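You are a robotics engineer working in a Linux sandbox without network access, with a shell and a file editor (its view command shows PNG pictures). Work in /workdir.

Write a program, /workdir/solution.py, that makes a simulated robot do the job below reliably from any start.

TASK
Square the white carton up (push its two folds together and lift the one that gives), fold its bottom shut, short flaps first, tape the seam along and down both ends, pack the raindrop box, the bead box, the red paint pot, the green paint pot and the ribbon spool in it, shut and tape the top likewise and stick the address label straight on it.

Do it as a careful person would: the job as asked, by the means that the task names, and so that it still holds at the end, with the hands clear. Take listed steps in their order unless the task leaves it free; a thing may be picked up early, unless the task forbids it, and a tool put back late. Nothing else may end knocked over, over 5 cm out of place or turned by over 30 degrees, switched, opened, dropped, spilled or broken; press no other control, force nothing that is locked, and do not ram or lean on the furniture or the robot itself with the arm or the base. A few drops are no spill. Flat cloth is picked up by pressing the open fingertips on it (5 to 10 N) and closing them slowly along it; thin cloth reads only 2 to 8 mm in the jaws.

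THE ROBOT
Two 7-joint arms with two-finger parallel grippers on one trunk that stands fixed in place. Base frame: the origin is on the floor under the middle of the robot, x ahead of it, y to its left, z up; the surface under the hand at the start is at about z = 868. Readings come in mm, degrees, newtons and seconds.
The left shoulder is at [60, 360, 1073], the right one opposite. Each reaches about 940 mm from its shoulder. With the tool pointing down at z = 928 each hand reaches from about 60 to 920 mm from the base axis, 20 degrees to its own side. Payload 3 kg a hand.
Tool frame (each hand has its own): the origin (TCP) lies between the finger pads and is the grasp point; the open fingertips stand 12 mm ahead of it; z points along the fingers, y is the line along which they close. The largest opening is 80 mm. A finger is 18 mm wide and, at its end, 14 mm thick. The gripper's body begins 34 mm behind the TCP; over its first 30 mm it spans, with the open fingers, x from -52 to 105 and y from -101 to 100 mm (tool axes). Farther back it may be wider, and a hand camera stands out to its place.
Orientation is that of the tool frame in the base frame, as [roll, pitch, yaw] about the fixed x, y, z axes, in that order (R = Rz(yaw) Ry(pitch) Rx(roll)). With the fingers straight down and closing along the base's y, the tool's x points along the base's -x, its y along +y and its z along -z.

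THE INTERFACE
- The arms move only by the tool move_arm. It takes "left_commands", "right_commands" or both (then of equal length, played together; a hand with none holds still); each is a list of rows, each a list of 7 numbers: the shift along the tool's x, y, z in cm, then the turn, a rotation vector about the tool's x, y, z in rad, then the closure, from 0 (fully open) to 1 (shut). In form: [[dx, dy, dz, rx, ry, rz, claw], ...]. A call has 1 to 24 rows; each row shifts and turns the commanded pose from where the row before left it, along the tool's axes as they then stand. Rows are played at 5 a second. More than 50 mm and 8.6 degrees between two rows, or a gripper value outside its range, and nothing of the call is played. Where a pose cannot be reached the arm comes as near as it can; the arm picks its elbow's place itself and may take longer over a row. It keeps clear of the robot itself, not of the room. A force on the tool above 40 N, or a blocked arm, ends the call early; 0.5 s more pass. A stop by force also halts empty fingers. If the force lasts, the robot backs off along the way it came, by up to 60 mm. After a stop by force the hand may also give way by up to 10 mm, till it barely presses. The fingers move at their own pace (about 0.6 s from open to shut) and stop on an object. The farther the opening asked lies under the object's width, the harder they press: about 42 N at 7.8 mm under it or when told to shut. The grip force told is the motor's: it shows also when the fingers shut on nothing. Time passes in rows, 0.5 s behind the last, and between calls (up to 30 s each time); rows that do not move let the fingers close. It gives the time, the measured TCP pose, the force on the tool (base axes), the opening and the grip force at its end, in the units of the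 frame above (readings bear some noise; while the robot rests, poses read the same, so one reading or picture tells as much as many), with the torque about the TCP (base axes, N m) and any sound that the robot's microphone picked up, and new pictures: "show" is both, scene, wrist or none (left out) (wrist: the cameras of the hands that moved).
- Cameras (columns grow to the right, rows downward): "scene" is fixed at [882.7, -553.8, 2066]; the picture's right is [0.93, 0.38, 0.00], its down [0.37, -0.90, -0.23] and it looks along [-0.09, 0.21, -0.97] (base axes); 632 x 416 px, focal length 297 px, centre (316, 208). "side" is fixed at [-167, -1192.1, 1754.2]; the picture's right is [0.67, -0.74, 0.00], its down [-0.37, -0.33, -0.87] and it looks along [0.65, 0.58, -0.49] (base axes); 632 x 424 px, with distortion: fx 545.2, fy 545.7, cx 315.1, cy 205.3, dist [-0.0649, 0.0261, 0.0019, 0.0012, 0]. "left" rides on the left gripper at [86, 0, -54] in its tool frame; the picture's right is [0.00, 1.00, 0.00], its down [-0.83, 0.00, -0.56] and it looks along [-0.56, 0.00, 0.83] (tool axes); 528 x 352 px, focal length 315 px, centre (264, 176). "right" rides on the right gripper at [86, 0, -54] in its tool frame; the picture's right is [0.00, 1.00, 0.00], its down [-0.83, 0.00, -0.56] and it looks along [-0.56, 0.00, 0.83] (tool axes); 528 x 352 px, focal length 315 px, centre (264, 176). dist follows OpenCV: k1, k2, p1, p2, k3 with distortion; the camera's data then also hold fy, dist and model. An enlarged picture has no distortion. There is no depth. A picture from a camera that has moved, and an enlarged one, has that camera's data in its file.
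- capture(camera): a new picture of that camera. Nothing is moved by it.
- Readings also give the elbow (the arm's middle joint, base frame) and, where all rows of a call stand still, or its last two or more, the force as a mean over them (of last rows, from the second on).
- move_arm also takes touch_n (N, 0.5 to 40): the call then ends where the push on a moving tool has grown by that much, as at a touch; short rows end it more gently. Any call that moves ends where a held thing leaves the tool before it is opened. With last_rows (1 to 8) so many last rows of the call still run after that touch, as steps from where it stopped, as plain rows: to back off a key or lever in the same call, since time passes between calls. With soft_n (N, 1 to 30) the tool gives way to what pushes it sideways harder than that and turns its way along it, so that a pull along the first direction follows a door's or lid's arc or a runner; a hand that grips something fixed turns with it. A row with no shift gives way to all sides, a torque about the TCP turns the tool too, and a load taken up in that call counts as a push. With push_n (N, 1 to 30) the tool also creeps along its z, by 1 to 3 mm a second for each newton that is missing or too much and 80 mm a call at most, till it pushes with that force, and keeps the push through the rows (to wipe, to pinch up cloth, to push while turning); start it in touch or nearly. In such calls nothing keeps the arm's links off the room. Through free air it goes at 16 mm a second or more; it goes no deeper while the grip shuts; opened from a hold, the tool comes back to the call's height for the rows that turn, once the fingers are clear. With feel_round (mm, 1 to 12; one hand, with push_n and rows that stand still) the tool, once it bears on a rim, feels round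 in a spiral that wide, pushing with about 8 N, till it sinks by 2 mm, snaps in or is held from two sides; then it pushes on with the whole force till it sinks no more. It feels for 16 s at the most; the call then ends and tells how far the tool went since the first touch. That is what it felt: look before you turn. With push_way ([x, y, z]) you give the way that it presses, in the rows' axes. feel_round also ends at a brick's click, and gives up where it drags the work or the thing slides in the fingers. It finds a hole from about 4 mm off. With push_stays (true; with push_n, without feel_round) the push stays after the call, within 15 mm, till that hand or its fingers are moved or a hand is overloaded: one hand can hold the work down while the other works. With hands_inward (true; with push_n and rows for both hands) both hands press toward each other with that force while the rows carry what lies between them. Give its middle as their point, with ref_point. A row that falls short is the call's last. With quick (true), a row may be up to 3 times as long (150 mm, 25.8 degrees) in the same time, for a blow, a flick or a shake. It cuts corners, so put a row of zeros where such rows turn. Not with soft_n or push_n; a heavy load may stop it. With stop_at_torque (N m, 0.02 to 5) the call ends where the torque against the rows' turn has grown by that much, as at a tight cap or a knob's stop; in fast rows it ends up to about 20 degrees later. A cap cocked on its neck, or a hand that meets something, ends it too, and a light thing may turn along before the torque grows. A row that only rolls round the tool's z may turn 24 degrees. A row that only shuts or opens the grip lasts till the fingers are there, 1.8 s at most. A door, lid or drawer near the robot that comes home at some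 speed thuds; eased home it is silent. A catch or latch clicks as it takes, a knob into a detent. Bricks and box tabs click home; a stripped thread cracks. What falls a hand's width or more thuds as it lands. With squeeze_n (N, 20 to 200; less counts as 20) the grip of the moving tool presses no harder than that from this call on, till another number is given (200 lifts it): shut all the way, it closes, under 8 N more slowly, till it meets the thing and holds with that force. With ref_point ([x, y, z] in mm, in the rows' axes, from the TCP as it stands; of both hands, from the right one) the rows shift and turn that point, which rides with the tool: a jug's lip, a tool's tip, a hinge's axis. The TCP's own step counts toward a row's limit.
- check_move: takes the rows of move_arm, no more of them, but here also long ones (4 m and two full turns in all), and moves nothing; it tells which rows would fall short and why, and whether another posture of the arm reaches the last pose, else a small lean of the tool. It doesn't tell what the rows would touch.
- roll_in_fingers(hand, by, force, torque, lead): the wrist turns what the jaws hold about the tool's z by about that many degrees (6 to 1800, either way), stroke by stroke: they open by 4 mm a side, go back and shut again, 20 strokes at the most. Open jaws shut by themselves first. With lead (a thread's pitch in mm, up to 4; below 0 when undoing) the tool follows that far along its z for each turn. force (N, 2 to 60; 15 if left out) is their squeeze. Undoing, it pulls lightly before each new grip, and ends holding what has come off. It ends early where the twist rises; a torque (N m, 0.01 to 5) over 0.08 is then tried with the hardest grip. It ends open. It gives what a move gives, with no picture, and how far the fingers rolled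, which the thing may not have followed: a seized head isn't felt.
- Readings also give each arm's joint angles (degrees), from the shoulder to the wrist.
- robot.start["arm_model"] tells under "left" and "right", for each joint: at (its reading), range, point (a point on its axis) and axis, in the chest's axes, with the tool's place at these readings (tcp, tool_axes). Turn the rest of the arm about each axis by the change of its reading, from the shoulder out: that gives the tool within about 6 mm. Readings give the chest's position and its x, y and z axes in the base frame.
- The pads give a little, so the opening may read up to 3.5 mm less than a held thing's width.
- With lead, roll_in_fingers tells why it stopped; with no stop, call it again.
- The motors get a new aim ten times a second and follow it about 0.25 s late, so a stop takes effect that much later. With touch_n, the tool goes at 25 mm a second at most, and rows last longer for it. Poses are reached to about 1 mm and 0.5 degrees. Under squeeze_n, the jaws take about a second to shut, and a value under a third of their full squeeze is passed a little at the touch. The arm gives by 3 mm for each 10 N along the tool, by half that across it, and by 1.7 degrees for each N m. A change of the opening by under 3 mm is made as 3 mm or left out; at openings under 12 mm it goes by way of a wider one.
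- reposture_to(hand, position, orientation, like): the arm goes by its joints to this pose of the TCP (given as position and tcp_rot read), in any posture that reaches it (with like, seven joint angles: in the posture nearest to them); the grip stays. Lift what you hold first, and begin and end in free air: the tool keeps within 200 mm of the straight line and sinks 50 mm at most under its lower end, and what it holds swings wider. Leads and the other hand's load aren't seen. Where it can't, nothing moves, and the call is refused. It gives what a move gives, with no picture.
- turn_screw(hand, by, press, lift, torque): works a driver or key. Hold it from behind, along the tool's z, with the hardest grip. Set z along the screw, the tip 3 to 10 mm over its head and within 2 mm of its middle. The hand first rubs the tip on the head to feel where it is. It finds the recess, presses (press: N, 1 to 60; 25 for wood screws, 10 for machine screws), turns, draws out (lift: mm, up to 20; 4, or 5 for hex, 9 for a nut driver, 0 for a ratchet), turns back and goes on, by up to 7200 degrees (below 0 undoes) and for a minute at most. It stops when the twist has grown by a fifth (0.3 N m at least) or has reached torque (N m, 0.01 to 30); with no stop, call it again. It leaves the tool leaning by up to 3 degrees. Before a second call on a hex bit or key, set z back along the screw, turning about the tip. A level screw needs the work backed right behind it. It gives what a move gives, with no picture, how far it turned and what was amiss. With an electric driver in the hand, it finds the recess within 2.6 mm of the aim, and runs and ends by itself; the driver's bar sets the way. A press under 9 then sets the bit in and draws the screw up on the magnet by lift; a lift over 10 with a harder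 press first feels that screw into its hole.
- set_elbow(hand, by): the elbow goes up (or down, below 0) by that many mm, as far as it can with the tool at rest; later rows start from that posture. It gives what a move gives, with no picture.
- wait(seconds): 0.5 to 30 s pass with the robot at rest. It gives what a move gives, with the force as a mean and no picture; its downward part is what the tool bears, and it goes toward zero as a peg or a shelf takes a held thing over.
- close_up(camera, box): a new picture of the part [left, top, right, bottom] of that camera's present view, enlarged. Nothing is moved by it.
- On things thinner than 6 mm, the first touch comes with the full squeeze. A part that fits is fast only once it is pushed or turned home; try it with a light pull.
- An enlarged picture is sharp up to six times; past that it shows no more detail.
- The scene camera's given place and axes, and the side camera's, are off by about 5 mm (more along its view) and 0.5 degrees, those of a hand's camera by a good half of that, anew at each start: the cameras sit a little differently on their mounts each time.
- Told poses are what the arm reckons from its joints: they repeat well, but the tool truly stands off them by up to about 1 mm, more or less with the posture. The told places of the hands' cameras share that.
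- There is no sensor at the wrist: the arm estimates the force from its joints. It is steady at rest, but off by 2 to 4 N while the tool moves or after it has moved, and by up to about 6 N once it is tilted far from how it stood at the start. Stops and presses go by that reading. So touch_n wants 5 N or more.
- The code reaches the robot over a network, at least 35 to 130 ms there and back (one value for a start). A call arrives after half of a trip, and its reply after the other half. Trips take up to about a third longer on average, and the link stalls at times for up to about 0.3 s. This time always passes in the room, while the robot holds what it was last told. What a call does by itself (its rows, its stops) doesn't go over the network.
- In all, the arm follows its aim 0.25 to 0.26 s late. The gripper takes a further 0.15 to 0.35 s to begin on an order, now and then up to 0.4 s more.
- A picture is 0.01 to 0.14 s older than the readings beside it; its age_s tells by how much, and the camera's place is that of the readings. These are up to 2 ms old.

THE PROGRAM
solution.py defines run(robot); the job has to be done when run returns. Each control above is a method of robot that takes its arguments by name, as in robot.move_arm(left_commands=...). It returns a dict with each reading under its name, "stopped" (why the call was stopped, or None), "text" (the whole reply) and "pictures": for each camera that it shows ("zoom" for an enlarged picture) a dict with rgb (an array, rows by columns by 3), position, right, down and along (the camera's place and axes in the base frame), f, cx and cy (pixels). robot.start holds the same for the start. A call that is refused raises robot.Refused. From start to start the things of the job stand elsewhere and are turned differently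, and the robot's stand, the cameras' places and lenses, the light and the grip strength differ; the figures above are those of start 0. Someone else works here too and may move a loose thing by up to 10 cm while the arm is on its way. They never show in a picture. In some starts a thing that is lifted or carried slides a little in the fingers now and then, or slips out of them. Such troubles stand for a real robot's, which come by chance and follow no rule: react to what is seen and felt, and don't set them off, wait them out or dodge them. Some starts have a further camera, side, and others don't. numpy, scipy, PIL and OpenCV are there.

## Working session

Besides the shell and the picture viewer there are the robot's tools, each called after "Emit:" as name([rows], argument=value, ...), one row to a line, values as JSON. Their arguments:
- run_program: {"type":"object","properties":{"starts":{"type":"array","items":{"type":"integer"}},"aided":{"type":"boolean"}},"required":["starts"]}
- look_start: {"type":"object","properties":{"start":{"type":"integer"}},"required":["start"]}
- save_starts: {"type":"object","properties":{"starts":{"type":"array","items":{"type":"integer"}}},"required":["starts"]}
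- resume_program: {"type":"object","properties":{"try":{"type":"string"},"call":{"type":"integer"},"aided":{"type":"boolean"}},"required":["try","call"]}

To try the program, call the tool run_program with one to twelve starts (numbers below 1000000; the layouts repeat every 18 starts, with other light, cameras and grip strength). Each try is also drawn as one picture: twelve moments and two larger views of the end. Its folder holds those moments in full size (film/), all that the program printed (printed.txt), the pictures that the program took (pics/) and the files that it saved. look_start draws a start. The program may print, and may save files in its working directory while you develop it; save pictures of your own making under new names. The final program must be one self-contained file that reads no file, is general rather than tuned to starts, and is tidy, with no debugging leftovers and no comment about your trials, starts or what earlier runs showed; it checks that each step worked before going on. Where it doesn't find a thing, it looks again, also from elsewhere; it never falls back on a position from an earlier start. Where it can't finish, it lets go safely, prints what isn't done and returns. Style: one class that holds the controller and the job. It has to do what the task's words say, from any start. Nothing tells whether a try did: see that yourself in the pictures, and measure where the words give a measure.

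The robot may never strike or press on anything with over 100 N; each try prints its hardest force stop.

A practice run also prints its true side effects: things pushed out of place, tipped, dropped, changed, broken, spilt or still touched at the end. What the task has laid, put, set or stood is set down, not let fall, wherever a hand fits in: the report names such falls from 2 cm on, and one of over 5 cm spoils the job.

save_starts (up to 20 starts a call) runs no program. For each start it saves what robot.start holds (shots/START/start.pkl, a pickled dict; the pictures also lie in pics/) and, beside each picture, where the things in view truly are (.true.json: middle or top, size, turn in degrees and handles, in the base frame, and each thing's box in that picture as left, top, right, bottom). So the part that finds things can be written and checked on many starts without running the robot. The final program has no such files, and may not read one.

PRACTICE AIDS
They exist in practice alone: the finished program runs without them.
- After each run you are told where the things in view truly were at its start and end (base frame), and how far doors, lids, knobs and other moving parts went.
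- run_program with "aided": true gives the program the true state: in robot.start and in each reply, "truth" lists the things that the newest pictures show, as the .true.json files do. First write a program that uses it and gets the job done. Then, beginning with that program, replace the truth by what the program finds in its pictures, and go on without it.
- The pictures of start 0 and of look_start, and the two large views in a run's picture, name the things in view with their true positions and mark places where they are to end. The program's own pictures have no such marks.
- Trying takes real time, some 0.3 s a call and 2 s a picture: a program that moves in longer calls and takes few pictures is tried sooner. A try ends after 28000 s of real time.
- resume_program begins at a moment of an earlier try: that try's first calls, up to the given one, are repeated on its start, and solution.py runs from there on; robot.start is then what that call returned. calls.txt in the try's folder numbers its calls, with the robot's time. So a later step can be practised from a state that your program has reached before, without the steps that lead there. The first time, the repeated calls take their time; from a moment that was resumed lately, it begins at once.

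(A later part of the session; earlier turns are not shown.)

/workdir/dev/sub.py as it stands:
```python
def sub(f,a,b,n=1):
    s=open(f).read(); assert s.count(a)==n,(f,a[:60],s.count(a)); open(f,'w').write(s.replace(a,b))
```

```bash
cd /workdir/dev; cat e27.py; cat tdrag.py; cat v14.py; cat final.py
```

```text
from sub import sub
sub('job.py','''    def lower_pinched(self, across):
        """Sets what is pinched down on the bench and draws the hands back."""
        before = self.force("left")[2] + self.force("right")[2]
        for _ in range(18):
            self.shift(left=-1.5 * Z, right=-1.5 * Z)
            if self.force("left")[2] + self.force("right")[2] - before > 5:
                break
        self.pinch_half = None
''','''    def sink(self, depth, step=6, newtons=12):
        """Lowers what is pinched, step by step as it may have slipped; tells whether it came to bear."""
        before, count = self.force("left")[2] + self.force("right")[2], math.ceil(depth / step)
        for _ in range(count):
            self.shift(left=-depth / count * Z, right=-depth / count * Z)
            if self.force("left")[2] + self.force("right")[2] - before > newtons:
                return True
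        return False

    def lower_pinched(self, across, depth=0):
        """Sets what is pinched down on the bench, a little more than `depth` under it, and draws the hands back."""
        if not self.sink(depth):
            self.sink(27, step=1.5, newtons=5)
        self.pinch_half = None
''')
sub('job.py','''        self.carry(held, 0, 0)
''','''        if self.sink(110):
            self.shift(mm=6, left=12 * Z, right=12 * Z)
''')
sub('job2.py','''    def pinch_carton(self, *leans):
        """Lifts the carton between the hands by its long walls."""''','''    def pinch_carton(self, height, *leans):
        """Lifts the carton between the hands by its long walls."""''')
sub('job2.py','held = middle + self.pinch_height() * Z','held = middle + height * Z')
sub('job2.py','''        across = turn(Z, yaw) @ Y
        self.carry(middle + (self.pinch_height() + 60) * Z, yaw, *lean)
        self.carry(middle + (self.pinch_height() + 13) * Z, yaw, *lean, mm=12)
        self.lower_pinched(across)
''','''        across, height = turn(Z, yaw) @ Y, min(self.pinch_middle()[0][2] - BENCH, 235)
        self.carry(middle + height * Z, yaw, *lean)
        self.lower_pinched(across, height - self.pinch_height() - 13)
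''')
sub('job2.py','self.pinch_carton(steep)','self.pinch_carton(self.pinch_height(), steep)')
sub('job2.py','''    def turn_over(self):
        """Rolls the carton onto its taped bottom."""
        self.pinch_carton((-90, 0), (-180, -35))
        self.lean_hands((-180, -35), (-180, 0), (-90, 0), (0, 0), (0, 40))
        self.top, self.flaps = TOP_UPRIGHT, OPEN
        self.stand_carton(self.carton, (0, 40))
''','''    def roll_on(self, tipped, place):
        """Rolls the carton away from the robot: by half a turn if it is upside down, else by a quarter."""
        (middle, yaw), (goal, goal_yaw) = self.carton, place
        if tipped == 180:
            self.pinch_carton(TOP_UPTURNED + 2 - TURN_PINCH, (-90, 0), (-180, -35))
            self.lean_hands((-180, -35), (-180, 0))
        else:
            self.carton = middle + turn(Z, yaw) @ X * sincos(tipped)[0] * (TURN_PINCH - TOP_UPTURNED / 2), yaw
            self.pinch_carton(PINCH, (-90, 0))
            goal = goal + turn(Z, goal_yaw) @ X * (PINCH - HALF_LONG)
        self.lean_hands((-90, 0), (0, 0), (0, 40))
        self.top = TOP_UPTURNED if tipped == 90 else TOP_UPRIGHT
        self.stand_carton((goal, goal_yaw), (0, 40))

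    def turn_over(self):
        """Gets the carton onto its taped bottom, also if it slips round between the hands."""
        place, tipped = self.carton, 180
        for _ in range(5):
            if not self.attempt(functools.partial(self.roll_on, tipped, place)):
                self.withdraw()
            self.carton, tipped = self.search("carton", self.see_tipped, place[0] + 70 * Z, 42, 500, left=-50, right=50)
            if not tipped:
                self.top, self.flaps = TOP_UPRIGHT, OPEN
                return
        raise Stuck("could not turn the carton over")
''')
sub('see.py','''    def see_carton(self, views):
        """Near where it was: its place, its skew and the angles of its flaps."""
        (x, y, _), yaw = self.carton
        muted = self.floor_muted(views)
        guesses = [(x + dx, y + dy, yaw + by, 0) for dx in (-80, -40, 0, 40, 80) for dy in (-80, -40, 0, 40, 80)
                   for by in (-15, 0, 15)]
''','''    def near_carton(self):
        """Guesses at its x, y and yaw."""
        (x, y, _), yaw = self.carton
        return [(x + dx, y + dy, yaw + by) for dx in range(-80, 81, 40) for dy in range(-80, 81, 40)
                for by in (-15, 0, 15)]

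    def see_carton(self, views):
        """Near where it was: its place, its skew and the angles of its flaps."""
        muted, guesses = self.floor_muted(views), [(*guess, 0) for guess in self.near_carton()]
''')
sub('see.py','''    def stayed(self''','''    def see_tipped(self, views):
        """The open carton's place, and by how many degrees it is tipped away from the robot: its tape tells."""
        def solid(half, height, p):
            return [block(p, p[2], (-half, half, -HALF_WIDE, HALF_WIDE), BENCH, BENCH + height)]

        muted, fits = self.floor_muted(views), []
        for size in ((HALF_LONG, TOP_UPTURNED), (TOP_UPTURNED / 2, 2 * HALF_LONG)):
            p = fit(muted, {"white": 2}, functools.partial(solid, *size), self.near_carton(), (15, 15, 6))
            fits.append((cover(muted, scores(muted, {"white": 2}), solid(*size, p))[0], size, tuple(p)))
        _, (half, height), p = max(fits)
        near, far = (share(views, "tape", [block(p, p[2], (end * (half - 40), end * (half - 12), -10, 10),
                                                 BENCH + height, BENCH + height)]) > 0.5 for end in (-1, 1))
        lying = height > TOP_UPTURNED
        if share(views, "white", solid(half, height, p)) < 0.7 or lying == (near == far):
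            return None
        return (vec(p[0], p[1], BENCH), p[2]), (90 if near else 270) if lying else 180 * near

    def stayed(self''')
import sys
src=''.join(open(f).read() for f in ('head.py','job.py','job2.py','see.py'))
src+='''

def run(robot):
    me = Packer(robot)
'''+open(sys.argv[1]).read()
open('../solution.py','w').write(src)
# replay of pictures of an unaided run
import sys, json, glob
from off import *
def views_of(run, s):
    out={}
    for f in sorted(glob.glob(f'/workdir/runs/{run}/pics/*_[lr]*.json')):
        n=f.split('/')[-1][:-5]; hand=n.split('_')[1]
        shot=json.load(open(f)); shot['rgb']=np.array(Image.open(f[:-5]+'.png').convert('RGB'))
        A=np.array([shot['right'],shot['down'],shot['along']])
        T=np.array([[0,1,0],[-0.829,0,-0.559],[-0.559,0,0.829]])
        tool=A.T@T
        out[n]=(hand,shot,tool)
    return out
def mk(s,hand,shot,tool):
    s.robot=SimpleNamespace(capture=lambda camera:{'pictures':{camera:shot}}); s.pose=lambda h:(None,tool)
    w=s.view(hand); w.rgb=shot['rgb']; return w
def start(run):
    s=Packer.__new__(Packer); s.size=dict(THINGS); s.fallen=set(); s.wood={}; s.cast={}; s.mount={h:np.zeros(3) for h in HANDS}
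    P=views_of(run,s); names=sorted((n for n in P if not n.startswith('000')),key=lambda n:int(n.split('_')[0]))
    V=[mk(s,*P[n]) for n in names[:6]]
    for hand in HANDS:
        own=[v for v in V if v.hand==hand]; off=s.mount_offset(hand,own); s.mount[hand]=off
        for v in own: v.eye+=v.tool@off
    s.edge=s.see_edge(V); s.left_end=s.see_left_end(V)
    return s,P,names,V
def draw(v,solids,colour):
    a=v.rgb.copy(); b=(np.dstack([shade(v,colour)]*3)*255).astype(np.uint8)
    for im in (a,b):
        for solid in solids: cv2.polylines(im,[cv2.convexHull(project(v,solid).astype(np.int32))],True,(255,0,0),1)
    return np.vstack([a,b])
if __name__=='__main__':
    s,P,names,V=start(sys.argv[1])
    print(s.edge,s.mount); s.flat, s.gun, s.label = s.see_flat(V), s.see_gun(V), s.see_label(V); s.choose_places(); print(s.flat,s.squaring)
    ims=[]
    for a,b in zip(names,names[1:]):
        if int(a[:3])>100 and a.endswith('left') and b.endswith('right'):
            W=[mk(s,*P[a]),mk(s,*P[b])]; f=s.see_flat(W); print(a,f, s.wood)
            ims.append(np.hstack([draw(w,s.flat_shape((*f[0][:2],f[1])),'white') for w in W]))
    Image.fromarray(np.hstack(ims[1:3])).save('/workdir/pics/s.png')
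# builds the final single file
import py_compile, ast, re
src=''.join(open(f).read() for f in ('head.py','job.py','job2.py','see.py'))
src+='\n\ndef run(robot):\n    Packer(robot).work()\n'
open('../solution.py','w').write(src); py_compile.compile('../solution.py',doraise=True)
for i,l in enumerate(src.splitlines(),1):
    if len(l)>120: print('long',i,len(l))
tree=ast.parse(src)
names=[n.name for n in ast.walk(tree) if isinstance(n,ast.FunctionDef)]
names+=[t.id for n in tree.body if isinstance(n,ast.Assign) for tt in n.targets for t in ast.walk(tt) if isinstance(t,ast.Name)]
for n in names:
    if len(re.findall(r'\b'+n+r'\b',src))<2 and n not in('run','__init__'): print('unused',n)
for f in ast.walk(tree):
    if isinstance(f,ast.FunctionDef):
        st={n.id for n in ast.walk(f) if isinstance(n,ast.Name) and isinstance(n.ctx,ast.Store)}|{a.arg for a in f.args.args}
        ld={n.id for n in ast.walk(f) if isinstance(n,ast.Name) and isinstance(n.ctx,ast.Load)}
        if st-ld-{'_','self'}: print('unused in',f.name,st-ld-{'_','self'})
print(len(src.splitlines()),'lines')
```

```bash
cd /workdir/dev; cat job.py
```

```text
    # ---------------------------------------------------------------- planning

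    def feeder_outline(self):
        return outline(*self.label, -60, 82, -61, 61)

    def thing_outline(self, name):
        width, length = self.size[name][:2]
        return outline(*self.things[name], -length / 2, length / 2, -width / 2, width / 2)

    def choose_places(self):
        """Where the carton is squared up, taped and packed, clear of the rest and in reach."""
        feeder = self.feeder_outline()
        roll = self.gun[0] + turn(Z, self.gun[1]) @ GUN_ROLL
        behind_gun = outline(vec(self.edge + 385, roll[1]), 0, 0, 200, -300, 150)

        def station(x, y):
            """Turned so that the right arm is neither folded up at one end nor stretched at the other."""
            return vec(x, y, BENCH), 10 + (580 - x) / 10 + (y + 190) / 25

        def room(place):
            middle, yaw = place
            body = outline(middle, yaw, *BODY)
            return min(body[:, 0].min() - self.edge + 10,
                       gap(body, feeder) - 20,
                       gap(outline(middle, yaw, 0, 200, -35, 35), feeder) - 10,
                       gap(outline(middle, yaw, 100, 260, -280, 0), behind_gun),
                       body[:, 1].min() - roll[1] - 260,
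                       spare("left", middle + turn(Z, yaw) @ vec(40, LONG_HINGE, 300)) - 10,
                       middle[0] - 520, 652 - middle[0], 25) - abs(middle[1] + 200) / 50

        self.station = max((station(x, y) for x in range(510, 670, 4) for y in range(-290, -60, 5)), key=room)
        y = self.station[0][1]

        def rightmost(x, z, least):
            """The farthest place to the right, from `least` on, that the left hand has in reach."""
            return next(y for y in np.arange(least, 300, 5) if spare("left", vec(x, y, BENCH + z)) > 15)

        x = max(self.edge + 112, 505)       # close to the robot, a full quarter turn would bring the arms together
        self.packing = vec(x, rightmost(x + 43, 245, y), BENCH), min(90 + (x - 600) / 8, 90)
        x = self.edge + 100
        self.squaring = vec(x, rightmost(x, 190, roll[1] + 142 - FLAT[2] + 135) - 135, BENCH), 0

    # ------------------------------------------------------------ small things

    def hand_room(self, p, yaw, opening, obstacles):
        """Room round a hand that points down with its TCP at p; obstacles: (outline, top)."""
        reach = opening / 2
        parts = [((-9, 9, reach, reach + 15), -TIP), ((-9, 9, -reach - 15, -reach), -TIP),
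                 ((-11, 11, -reach - 26, reach + 26), 14), ((-20, 20, -101, 101), 34),
                 ((20, 52, -17, 17), 43), ((-110, -20, -13, 13), 48), ((-56, 56, -56, 56), 105)]
        return min([gap(outline(p, yaw, *box), shape) for box, height in parts
                    for shape, top in obstacles if top + 3 > p[2] + height], default=99)

    def obstacles(self, but=None):
        found = [(outline(*self.label, *box), BENCH + LABEL_HEIGHT + 2) for box in (FEEDER, LABEL)]
        found.append((outline(vec(self.edge, self.left_end - 6), 0, 0, 500, 0, 400), BENCH + 250))
        found += [(self.thing_outline(name), BENCH + self.size[name][2])
                  for name in self.things if name != but]
        if self.carton is not None:
            found.append((outline(*self.carton, *BODY), BENCH + 200))
        return found

    def grasp(self, name, by, packing):
        """TCP, yaw and the thing's width between the jaws, with the hand turned `by` on it."""
        width, length, height, is_round = self.size[name]
        middle, lie = self.things[name]
        under, _, off_centre = PACKED[name][1:] if packing else (LOWEST, 0, 0)
        p = middle - turn(Z, lie + by) @ X * (off_centre if self.size[name] == THINGS[name] else 0)
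        p[2] = BENCH + max(height - 9, 24, LOWEST - under)      # any lower, a pad would jam in the spool
        return p, lie + by, width if is_round or by % 180 == 0 else length

    def choose_grasp(self, name, hands, packing):
        """The roomiest grasp: its room, the hand and its turn on the thing."""
        width, length, _, is_round = self.size[name]
        obstacles = self.obstacles(but=name)

        def rated(hand, by):
            p, yaw, span = self.grasp(name, by, packing)
            room = self.hand_room(p, yaw, span + 16, obstacles)
            return min(room, 14) + self.comfort(hand, p, yaw) - (0 if span == width else 5), room, hand, by

        turns = range(PACKED[name][2] if packing else 0, 360, 10 if is_round else 180 if packing or length > 70 else 90)
        return max(rated(hand, by) for hand in hands for by in turns)[1:]

    def comfort(self, hand, p, yaw):
        """Falls as a hand that points down nears the end of its reach or of its wrist's range."""
        return (min(spare(hand, p + 110 * Z) - 10, 0) / 2 + min(self.unwound(hand, p, yaw)[1] - 40, 0) / 3
                - abs(wrap(yaw)) / 200 - norm(p - SHOULDER[hand]) / 200)

    def drag(self, hand, start, yaw, end, end_yaw, opening):
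        """Slides a thing slowly along the bench under the fingertips, which bear on its top at `start`."""
        lean = leaning(hand, start + 80 * Z, yaw)
        p = start - TIP * down(yaw) @ lean @ Z
        self.travel(hand, start, yaw, opening)
        self.move(mm=25, **{hand: [(p + 68 * Z, down(yaw) @ lean)]})
        if self.descend(hand, p + 8 * Z) and self.feel(hand, -Z, 8, 18, step=1):
            goal = self.aim[hand][0] + (end - start) * (1, 1, 0), down(end_yaw) @ lean
            self.move(mm=3, deg=1, options={"touch_n": 22}, **{hand: [goal]})
        self.rise(hand, start[2] + 110)

    def drag_clear(self, name, hands, packing):
        """Slides a thing to where the hand has room and reach to grip it."""
        (middle, lie), obstacles = self.things[name], self.obstacles(but=name)
        if self.carton is None:
            obstacles.append((outline(*self.flat, *FLAT), BENCH + 10))

        def worth(step):
            gaps = []
            for part in (0.5, 1):
                self.things[name] = middle + part * step, lie
                gaps += [gap(self.thing_outline(name), shape) for shape, _ in obstacles]
            return (min(self.choose_grasp(name, hands, packing)[0], 14) + 2 * min(*gaps, 10) - norm(step) / 50
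                    + 10 * min(middle[0] + step[0] - self.edge - 45, 0)
                    + min(max(spare(hand, middle + step + 110 * Z) for hand in hands) - 10, 0) / 2)

        def ease(hand, yaw):
            return (min(self.hand_room(p + 4 * Z, yaw, 8, obstacles) for p in (top, top + step)) / 4
                    + min(spare(hand, top + 80 * Z, down(yaw) @ leaning(hand, top + 80 * Z, yaw) @ Z), 0)
                    + self.comfort(hand, top, yaw))

        step = max((turn(Z, way) @ X * far for way in range(0, 360, 30) for far in (30, 55, 80)), key=worth)
        self.things[name] = middle + step, lie
        top = middle + self.size[name][2] * Z
        _, hand, yaw = max((ease(hand, yaw), hand, yaw) for hand in hands for yaw in range(0, 360, 15))
        self.drag(hand, top, yaw, top + step, yaw, 8)

    def in_the_way(self, name, hands):
        """A neighbour that can be picked up and without which there is room to grip the thing for packing."""
        for other in [each for each in self.things if each != name]:
            place = self.things.pop(other)
            room = self.choose_grasp(name, hands, True)[0]
            self.things[other] = place
            if min(room, self.choose_grasp(other, hands, False)[0]) > 4:
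                return other
        return None

    def make_room(self, name, hand, hands, packing):
        """For a thing that the hand does not fit round: moves the carton, a neighbour or the thing itself."""
        place = self.carton
        if place is not None and gap(self.thing_outline(name), outline(*place, *BODY)) < 40:
            self.place_carton((place[0] - 55 * Y, place[1]), OPEN)
            self.set_aside(name, hands)
            self.place_carton(place, OPEN)
        elif neighbour := packing and self.in_the_way(name, hands):
            self.set_aside(neighbour, hands)
        else:
            self.drag_clear(name, (hand,), packing)

    def take(self, name, hands, packing=False):
        """Picks a thing up; tells the hand, the grasp and the thing's width in it."""
        for tries in range(10):
            room, hand, by = self.choose_grasp(name, hands, packing)
            self.park(*(other for other in HANDS if other != hand))
            p, yaw, span = self.grasp(name, by, packing)
            self.travel(hand, p, yaw, span + 16)
            close = self.hand_room(p + 80 * Z, yaw, span + 16, self.obstacles(but=name)) > 3
            self.move(**{hand: [(p + 80 * Z if close else None,)] * 3})
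            (middle, lie), size = self.things[name], self.size[name]
            found = self.see_thing(name, [self.view(hand)], around(middle, 120))
            if not found:
                self.find_thing(name, hand)
                continue
            self.things[name] = found[0], 0 if self.size[name][3] else lie + wrap(found[1] - lie, 180)
            if norm(found[0] - middle) > 15 or abs(self.things[name][1] - lie) > 15 or self.size[name] != size:
                continue
            if spare(hand, p + 60 * Z) < 0:
                self.drag_clear(name, hands, packing)
                continue
            if room < 3:
                self.make_room(name, hand, hands, packing)
                continue
            p, yaw, _ = self.grasp(name, by, packing)
            self.move(**{hand: [(p + 60 * Z, down(yaw))]})
            if self.descend(hand, p):
                self.jaws(hand, SHUT_ON_THING)
                self.rise(hand, p[2] + 15)
                if self.holds(hand, span) or name in self.fallen and self.carries(hand):
                    return hand, p, yaw, span
                self.move(mm=12, options={"touch_n": 6}, **{hand: [(p,)]})
                self.jaws(hand, span + 16)
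            if tries > 2:
                self.fallen.add(name)
        raise Stuck(f"could not pick up the {name}")

    def set_down(self, hand, p, above=14):
        """Lowers what the hand holds to p, or till it bears, and lets go."""
        if self.descend(hand, p + above * Z):
            self.feel(hand, -Z, 3, above + 1, step=2.5)
        self.jaws(hand, min(self.width(hand) + 12, 80))

    def zones(self):
        """The parts of the bench that the work on the carton takes up from now on."""
        zones = [outline(*self.station, -175, 230, -200, 175), outline(*self.packing, -140, 175, -160, 125)]
        if self.carton is None:
            zones += [outline(*self.flat, -160, 160, -330, 130), outline(*self.squaring, -170, 170, -340, 165),
                      outline(vec(self.edge + 120, self.station[0][1]), 0, -170, 170, -170, 170)]
        return zones

    def free_spot(self, name, hand, span):
        """Where, and with which yaw, a hand can leave a thing for the left one to pick up again."""
        obstacles, zones = self.obstacles(but=name), self.zones()
        length = sum(self.size[name][:2]) - span

        def worth(place):
            p, yaw = vec(place[0], place[1], BENCH + 20), place[2]
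            shape = outline(p, yaw, -length / 2, length / 2, -span / 2, span / 2)
            apart = min(gap(shape, other) for other, _ in obstacles)
            room = self.hand_room(p, yaw, span + 16, obstacles)
            lack = min(apart - 8, room - 5, self.unwound(hand, p, yaw)[1] - 15,
                       *(spare(each, p + 110 * Z) - 10 for each in (hand, "left")), 0)
            return (100 * lack + 10 * min(*(gap(shape, zone) - 10 for zone in zones), 0)
                    + min(apart, 42) + min(room, 14) + self.comfort(hand, p, yaw) - place[1] / 50)

        x, y, yaw = max(itertools.product(np.arange(45, 300, 15) + self.edge, np.arange(-60, self.left_end - 50, 15),
                                          (0, 90, 180, -90)), key=worth)
        return vec(x, y, BENCH), yaw

    def set_aside(self, name, hands):
        hand, p, _, span = self.take(name, hands)
        spot, yaw = self.free_spot(name, hand, span)
        self.travel(hand, spot, yaw)
        if self.carries(hand):
            self.set_down(hand, vec(spot[0], spot[1], p[2]))
        if self.aim[hand][0][2] > p[2] + 20:
            self.fallen.add(name)
        self.things[name] = vec(*self.aim[hand][0][:2], BENCH), yaw + (0 if span == self.size[name][0] else 90)

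    def clear_bench(self):
        """Moves the things that lie where the carton is to be worked on, or out of reach."""
        for name in sorted(self.things, key=lambda n: -self.things[n][0][1]):
            for _ in range(3):
                self.find_thing(name, "left" if self.things[name][0][1] > -150 else "right")
                if (min(gap(self.thing_outline(name), zone) for zone in self.zones()) > 0
                        and spare("left", self.things[name][0] + 135 * Z) > 5):
                    break
                self.set_aside(name, HANDS)
        self.park(*HANDS)

    # ------------------------------------------------------------- squaring up

    def slide_flat(self):
        """Slides the flat carton under the fingertips to where both hands reach its folds."""
        goal = self.squaring[0]
        for slack in (1, 1, 1, 1.5, 2, 2):
            self.find_flat()
            middle, yaw = self.flat
            if norm((middle - goal)[:2]) < 12 * slack and abs(yaw) < 3 * slack:
                return
            spot = vec(0, -100, 16)
            self.drag("right", middle + turn(Z, yaw) @ spot, yaw, goal + spot, 0, 80)
            self.flat = goal, 0
        raise Stuck("could not slide the flat carton into place")

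    def square_up(self):
        """Pushes the folds together, lifts the right one, and takes the tube between the hands."""
        middle, yaw = self.flat
        M = turn(Z, yaw)

        def at(y, z, R=None, opening=None):
            return vec(middle[0], middle[1], BENCH) + M @ vec(0, y, z), None if R is None else M @ R, opening

        straddle = turn(X, 10) @ down()
        self.must(left=self.swing("left", at(FLAT[3] + 20, 130)[0], yaw - 90, 40))
        self.must(right=self.swing("right", at(FLAT[2] + 26, 130)[0], yaw, 80) + [(None,)] * 2)
        if not self.stayed(self.flat, self.flat_shape, "white", *HANDS):
            raise Stuck("the flat carton has moved")
        self.must(mm=20, left=[at(FLAT[3] + 20, 70)], right=[at(FLAT[2] + 26, 70, straddle)])
        if not (self.descend("left", at(FLAT[3] + 20, 15.5)[0]) and self.descend("right", at(FLAT[2] + 26, 23.2)[0])):
            raise Stuck("something is in the way at the flat carton's folds")
        if not self.squeeze(M @ Y, 24, 32):
            raise Stuck("the flat carton's folds were not felt")
        touch = {hand: (M.T @ (self.pose(hand)[0] - middle))[1] for hand in HANDS}
        give = {hand: (M.T @ (self.aim[hand][0] - middle))[1] - touch[hand] for hand in HANDS}
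< truncated lines 274-423 >
    def carry_by_flaps(self, place, flaps):
        (middle, yaw), splay = self.carton, -self.flaps[0]
        ways = {hand: [self.flap_grip(hand, splay, self.skew, 12)] for hand in HANDS}
        for k in np.linspace(0, 1, 10)[1:]:
            self.carton = middle + (place[0] - middle) * k ** 2, yaw + (place[1] - yaw) * k
            for hand in HANDS:
                ways[hand].append(self.flap_grip(hand, splay, self.skew * (1 - k), 12))
        self.must(mm=15, deg=4, **ways)
        if self.top == TOP_UPTURNED and self.flaps == OPEN:
            self.train_creases()
        self.must(mm=4, **{hand: [self.flap_grip(hand, splay, lift=-1)] for hand in HANDS})
        if self.flaps != flaps:
            self.must(deg=7, **{hand: [self.flap_grip(hand, angle, lift=-1) for angle in (13, 26, 40, 28, 17)]
                                for hand in HANDS})
            self.flaps = flaps

    def train_creases(self):
        """Folds the tube nearly flat the other way, after which it springs back to square."""
        poses = [(splay, 0) for splay in (9, 18, 26)] + [(26, skew) for skew in range(16, 81, 16)]
        self.must(mm=15, deg=5, **{hand: [self.flap_grip(hand, *pose, 12) for pose in poses + poses[-2::-1] + [(0, 0)]]
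                                   for hand in HANDS})

    # ----------------------------------------------------------------- folding

    def on_long_flap(self, hand, angle, x, radius=72, off=0, tilt=None):
        """Way point for shut fingers on the outside of that hand's long flap."""
        side = SIDE[hand]
        s, c = sincos(angle)
        R = turn(X, -side * (90 - (np.clip(angle, 10, 55) if tilt is None else tilt))) @ down()
        return self.at(x, side * (LONG_HINGE - radius * s + (4 + off) * c),
                       radius * c + (4 + off) * s, R, 0, back=TIP)

    def fold_short_flaps(self):
        """Bears on each short flap's edge, so that the carton stays, and leads it in; holds both."""
        R = turn(X, 20) @ down(-90)
        self.must(right=self.swing("right", self.at(-90, -90, 145), self.carton[1] - 90, 0))
        for end in (-1, 1)[len(OPEN) - len(self.flaps):]:
            def on_edge(angle, lift):
                """The hand leans back to reach the far flap while that is upright."""
                s, c = sincos(angle)
                lean = turn(Y, min(angle - 45, 0) / 4 if end > 0 else 0)
                return self.at(end * (SHORT_HINGE + 4 - (FLAP + 2) * s), 0, FLAP * c + lift, lean @ R, 0, back=TIP)

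            for first in (0, 14, 28):
                self.must(mm=25, right=[on_edge(first, 20)])
                self.true_up("right")
                self.must(right=[on_edge(first, 5)])
                free = self.force("right")[2]
                gone = self.feel("right", -Z, 5, 11, step=1)
                if gone:
                    break
            lift = 5 - (gone or 5)
            for angle in range(first + 5, 21, 5):
                self.must(right=[on_edge(angle, lift)])
                lift += float(np.clip((self.force("right")[2] - free - 6) / 4, -1, 1))
            self.press(right=[on_edge(angle, lift) for angle in (30, 45, 60, 75, 90, 103)])
            self.must(mm=20, right=[on_edge(angle, lift) for angle, lift in ((80, 0), (60, 0), (45, 5), (45, 50))])
            self.flaps = self.flaps[:-1]
        self.flaps = AJAR
        self.must(right=[self.at(0, 0, 115, R, 80, back=TIP)] * 3 + [self.at(0, 0, 80, R, back=TIP)])
        self.must(mm=8, right=[self.at(0, 0, 40, R, back=TIP), self.at(0, 0, 10, R, 56, back=TIP),
                               self.at(0, 2, 0, turn(X, 28) @ down(-90), back=TIP)])

    def fold_long_flaps(self):
        """Folds the left long flap over the short ones while they are held, then the right."""
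        def flap(hand, angles, **how):
            return [self.on_long_flap(hand, angle, -64 if hand == "left" else 20, **how) for angle in angles]

        start = flap("left", [-20], off=50)[0]
        self.must(left=[(start[0] + 130 * Z, start[1], 0), start] + flap("left", [-20], off=10))
        self.press(left=flap("left", (0, 15, 30, 45, 60)))
        if self.aim["right"][0][2] < self.at(0, 0, 60)[2]:
            R = turn(X, 28) @ down(-90)
            self.must(mm=15, right=[self.at(0, -30, 70, R), self.at(0, -50, 160, R, 0)])
        self.press(left=flap("left", (75, 90)))
        start = flap("right", [-20], off=50)[0]
        self.must(right=[self.at(0, -200, 170, turn(X, 28) @ down()), (start[0] + 60 * Z, start[1])]
                  + flap("right", [-20], off=10))
        self.press(right=flap("right", (0, 20, 40, 60, 75, 90), radius=60))
        self.robot.wait(seconds=12)     # creases take time to set; then both flaps spring back alike
        self.must(mm=10, left=flap("left", (75, 60)) + flap("left", [40], off=80),
                  right=flap("right", (75, 60), radius=60) + flap("right", [40], off=80))

    def press(self, **ways):
        """Goes through way points one by one, as far as the other arm allows, and gives up where a flap resists."""
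        (hand, way), = ways.items()
        before = self.force(hand)
        for point in way:
            self.move(mm=8, **{hand: [point]})
            if self.reply["stopped"] or norm(self.force(hand) - before) > 22:
                raise Stuck("a flap is jammed")

    def fold_shut(self):
        self.place_carton(self.station, SPLAYED)
        steps = self.fold_short_flaps, self.fold_long_flaps
        for _ in range(3):
            if not self.attempt(*steps):
                self.withdraw()
            left, right = self.find_carton()[:2]
            if min(left, right) > 30:
                return
            if left > 30:
                steps = (self.fold_long_flaps,)
        raise Stuck("could not fold the flaps in")

    # ------------------------------------------------------------------ taping

    def hold_flaps(self):
        """The left hand presses both long flaps flat at the seam's near end, leaning off the other arm's way."""
        R = turn(Z, -28) @ turn(Y, -30) @ down()
        self.must(left=[(vec(640, 80, 1210),)])     # with the arm stretched first, its elbow stays outside
        self.must(left=[self.at(-80, 0, 130, R, 80, back=TIP)] * 3)
        self.true_up("left")
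        self.press(left=[self.at(-80, 0, z, R, opening, back=TIP)
                         for z, opening in ((57, 80), (38, 62), (18, 51), (5, 49))])
        if not self.feel("left", -Z, 12, 18, step=1):
            raise Stuck("the flaps were not felt")

    def take_gun(self):
        """Grips the handle with one finger slid up against the roll, which keeps the gun from twisting."""
        for _ in range(4):
            self.find_gun()
            self.reposture("right", *self.aim["right"], ELBOW_OUT)
            middle, yaw = self.gun
            nose = turn(Z, yaw) @ X
            p = middle + turn(Z, yaw) @ GUN_GRIP - 10 * nose
            self.must(right=self.swing("right", p + 110 * Z, yaw, 52) + [(p + 60 * Z, turn(Z, yaw) @ GUN_HAND)] * 3)
            if (self.stayed(self.gun, self.gun_shape, "red", "right")
                    and self.move(mm=15, options={"touch_n": 10}, right=[(p,)])):
                self.jaws("right", GUN_HANDLE + 7)
                self.shift(mm=3, right=15 * nose)
                self.jaws("right", 0)
                if self.holds("right", GUN_HANDLE):
                    self.seated, self.sag = self.handle_width(), 0
                    return
                self.jaws("right", 52)
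            self.shift(right=120 * Z)
        raise Stuck("could not pick up the tape gun")

    def check_gun(self):
        """Notes how far it has sagged in the jaws, which brings its handle nearer to the camera."""
        self.sag = 34 * math.log(self.handle_width() / self.seated)
        if abs(self.sag) > 6:
            raise Stuck("the tape gun has slipped in the jaws")

    def gun_tipping(self, place):
        """Way from lying to nearly upright with the nose on the bench; level, it would sag in the jaws."""
        middle, yaw = place
        start, end = middle + turn(Z, yaw) @ GUN_GRIP, vec(self.edge + 20, self.station[0][1] - 300, 0)
        way = []
        for k in np.linspace(0, 1, 9):
            G = turn(Z, yaw + (-5 - yaw) * k) @ turn(Y, 45 * k) @ turn(X, 60 * k)
            p = start + (end - start) * k
            p[2] = BENCH + (G @ (GUN_GRIP - GUN_TOE))[2]
            way.append((p, G @ GUN_HAND))
        return way

    def roller_at(self, x, z, slope, y=0):
        """Way point that puts the gun's roller there; at slope 90 its nose points down.

        Beside the carton the gun is turned to the right, or its handle would meet the forearm."""
        s, c = sincos(slope)
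        nose, roll = vec(c, 0, -s), vec(s, 0, c)
        G = turn(Z, (self.carton[1] + 5) * y / 270) @ np.column_stack([nose, roll, np.cross(nose, roll)])
        return self.at(*(vec(x, y, z) + G @ (GUN_GRIP - GUN_ROLLER)), G @ turn(Y, -self.sag) @ GUN_HAND, 0)

    def roll_on_end(self, end, first, last, slope):
        """Feels for an end wall and rolls along it, anew till the tape is heard to take on the first half.

        The gun gives in the jaws, so keeping it on the wall takes a growing lead."""
        lead = float(np.interp(self.reply["right_grip_force"], (22, 42), (15, 10))) * (1 if end > 0 else 0.7)
        for _ in range(4):
            self.must(mm=10, right=[self.roller_at(end * (ON_END + 9), first, slope)])
            gone = self.feel("right", turn(Z, self.carton[1]) @ X * -end, 5, 18) or 18
            way = [self.roller_at(end * (ON_END + 9 - gone - k * lead), first + k * (last - first), slope)
                   for k in (0.55, 1)]
            self.heard = ""
            self.must(mm=8, right=way[:1])
            if "rip" in self.heard:
                self.must(mm=8, right=way[1:])
                return
            self.must(mm=10, right=[self.roller_at(end * (ON_END + 9), (first + last) / 2, slope)])
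        raise Stuck("the tape does not stick")

    def roll_on_top(self, stops, z, free):
        """Rolls along the seam with an even force; tells the roller's last height."""
        for x in stops:
            self.must(mm=10, right=[self.roller_at(x, z, 84)])
            z += 0.2 * float(np.clip(self.force("right")[2] - free[2] - ROLLING, -6, 6))
        return z

    def roll_over_edge(self, z):
        """Tips the gun back over the near edge, with the shoulder turned so that the handle passes it."""
        for x, slope in ((HALF_LONG, 84), (ON_END - 7, 62), (ON_END - 3, 40)):
            self.must(mm=10, deg=6, right=[self.roller_at(-x, z, slope)])
            shoulder, lean = self.joints("right")[:2]
            if shoulder < -20 and 2.5 < abs(lean) < 9:      # the upper arm is nearly upright, but not quite
                self.swivel("right", shoulder + 8)
        self.must(mm=10, deg=6, right=[self.roller_at(-ON_END - 8, 8, 30), self.roller_at(-ON_END - 9, -4, 27)])

    def roll_tape(self):
        """Up the far end, along the seam, down the near end, and off."""
        far, near = ON_END, -ON_END
        self.must(mm=25, deg=5, right=self.gun_tipping(self.gun))
        for stop in ((-20, TOP_UPTURNED - 20 - self.top, 45, -270), (70, 30, 65, -150), (far + 10, 26, 72)):
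            self.way_back.insert(0, self.roller_at(*stop))
            self.must(mm=25, deg=5, right=self.way_back[:1])
            self.check_gun()
        beside = self.way_back[1:]
        self.way_back.insert(0, self.roller_at(far + 10, 0, 78))
        self.must(mm=20, right=[self.way_back[0], self.roller_at(far + 10, -TAPE_END, 84),
                                self.roller_at(far + 9, -TAPE_END, 90)])
        free = self.force("right")
        self.roll_on_end(1, -TAPE_END, 0, 91)
        self.heard = ""
        self.must(mm=8, right=[self.roller_at(far, 2, 90), self.roller_at(far - 3, 20, 84)])
        self.way_back = [self.roller_at(40, 45, 80)] + beside
        self.check_gun()
        self.must(mm=8, right=[self.roller_at(HALF_LONG - 11, 20, 84)])
        gone = self.feel("right", -Z, ROLLING - 2, 16, step=1)
        if gone is None:
            raise Stuck("the tape gun did not meet the carton's top")
        z = self.roll_on_top((HALF_LONG - 16, 85, 55, 20, -20), 20 - gone, free)
        self.shift(left=15 * Z, right=2 * Z)       # pressed at rest, the gun would creep round in the jaws
        self.must(left=[self.at(-90, 100, 50, turn(Y, -30) @ down(), 0),
                        self.on_long_flap("left", 90, 0, 20, off=20, tilt=40),
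                        self.on_long_flap("left", 90, 0, 20, off=4, tilt=40)])
        self.feel("left", -Z, 18, 14)
        z = self.roll_on_top((-24, -55, -85, -HALF_LONG + 10), z, free)
        self.way_back = [self.roller_at(near - 105, -TAPE_END + 15, 78), self.roller_at(-200, -20, 70, y=-150),
                         self.roller_at(-90, -20, 45, y=-270)]
        self.roll_over_edge(z + 6)
        whole = "snap" not in self.heard
        self.roll_on_end(-1, -16, -TAPE_END, 27)
        self.must(mm=6, deg=4, right=[self.roller_at(near - 4, -TAPE_END, 30), self.roller_at(near - 5, -TAPE_END, 50)])
        self.must(mm=20, right=self.way_back[:1])
        if not whole:
            raise Stuck("the tape parted")

    def lay_gun(self, way):
        """Takes the gun along the way, as far as it stays in the jaws, and lets go where it bears."""
        for point in way:
            if self.holds("right", GUN_HANDLE):
                self.move(mm=25, deg=5, options={"touch_n": 14} if point is way[-1] else None, right=[point])
        self.way_back = []
        self.move(right=[(None, None, 52)] * 4 + [(self.aim["right"][0] + 120 * Z,)])

    def tidy_gun(self, home):
        """Slides the gun to its place, if it has come to lie elsewhere."""
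        for _ in range(3):
            self.find_gun()
            if norm(self.gun[0] - home[0]) < 22 and abs(self.gun[1] - home[1]) < 12:
                break
            self.take_gun()
            self.lay_gun(self.gun_tipping(home)[:1])
        self.park("right")

    def tape(self):
        """Tapes the seam and puts the gun back; if the gun slips out, it is picked up where it fell."""
        home = None
        for _ in range(5):
            if not self.attempt(self.fetch_carton):
                self.withdraw()
                self.find_carton()
            self.find_gun()
            done = self.attempt(self.hold_flaps)
            if done:
                self.take_gun()
                home = home or self.gun
                done = self.attempt(self.roll_tape)
                self.lay_gun(self.way_back + self.gun_tipping(home)[::-1])
            self.move(left=[(self.aim["left"][0] + 80 * Z,)])
            self.flaps = ()
            self.find_carton()
            if done and self.tape_shows():
                self.tidy_gun(home)
                return
            self.flaps = AJAR
            self.find_carton()
        raise Stuck("could not tape the seam")
```

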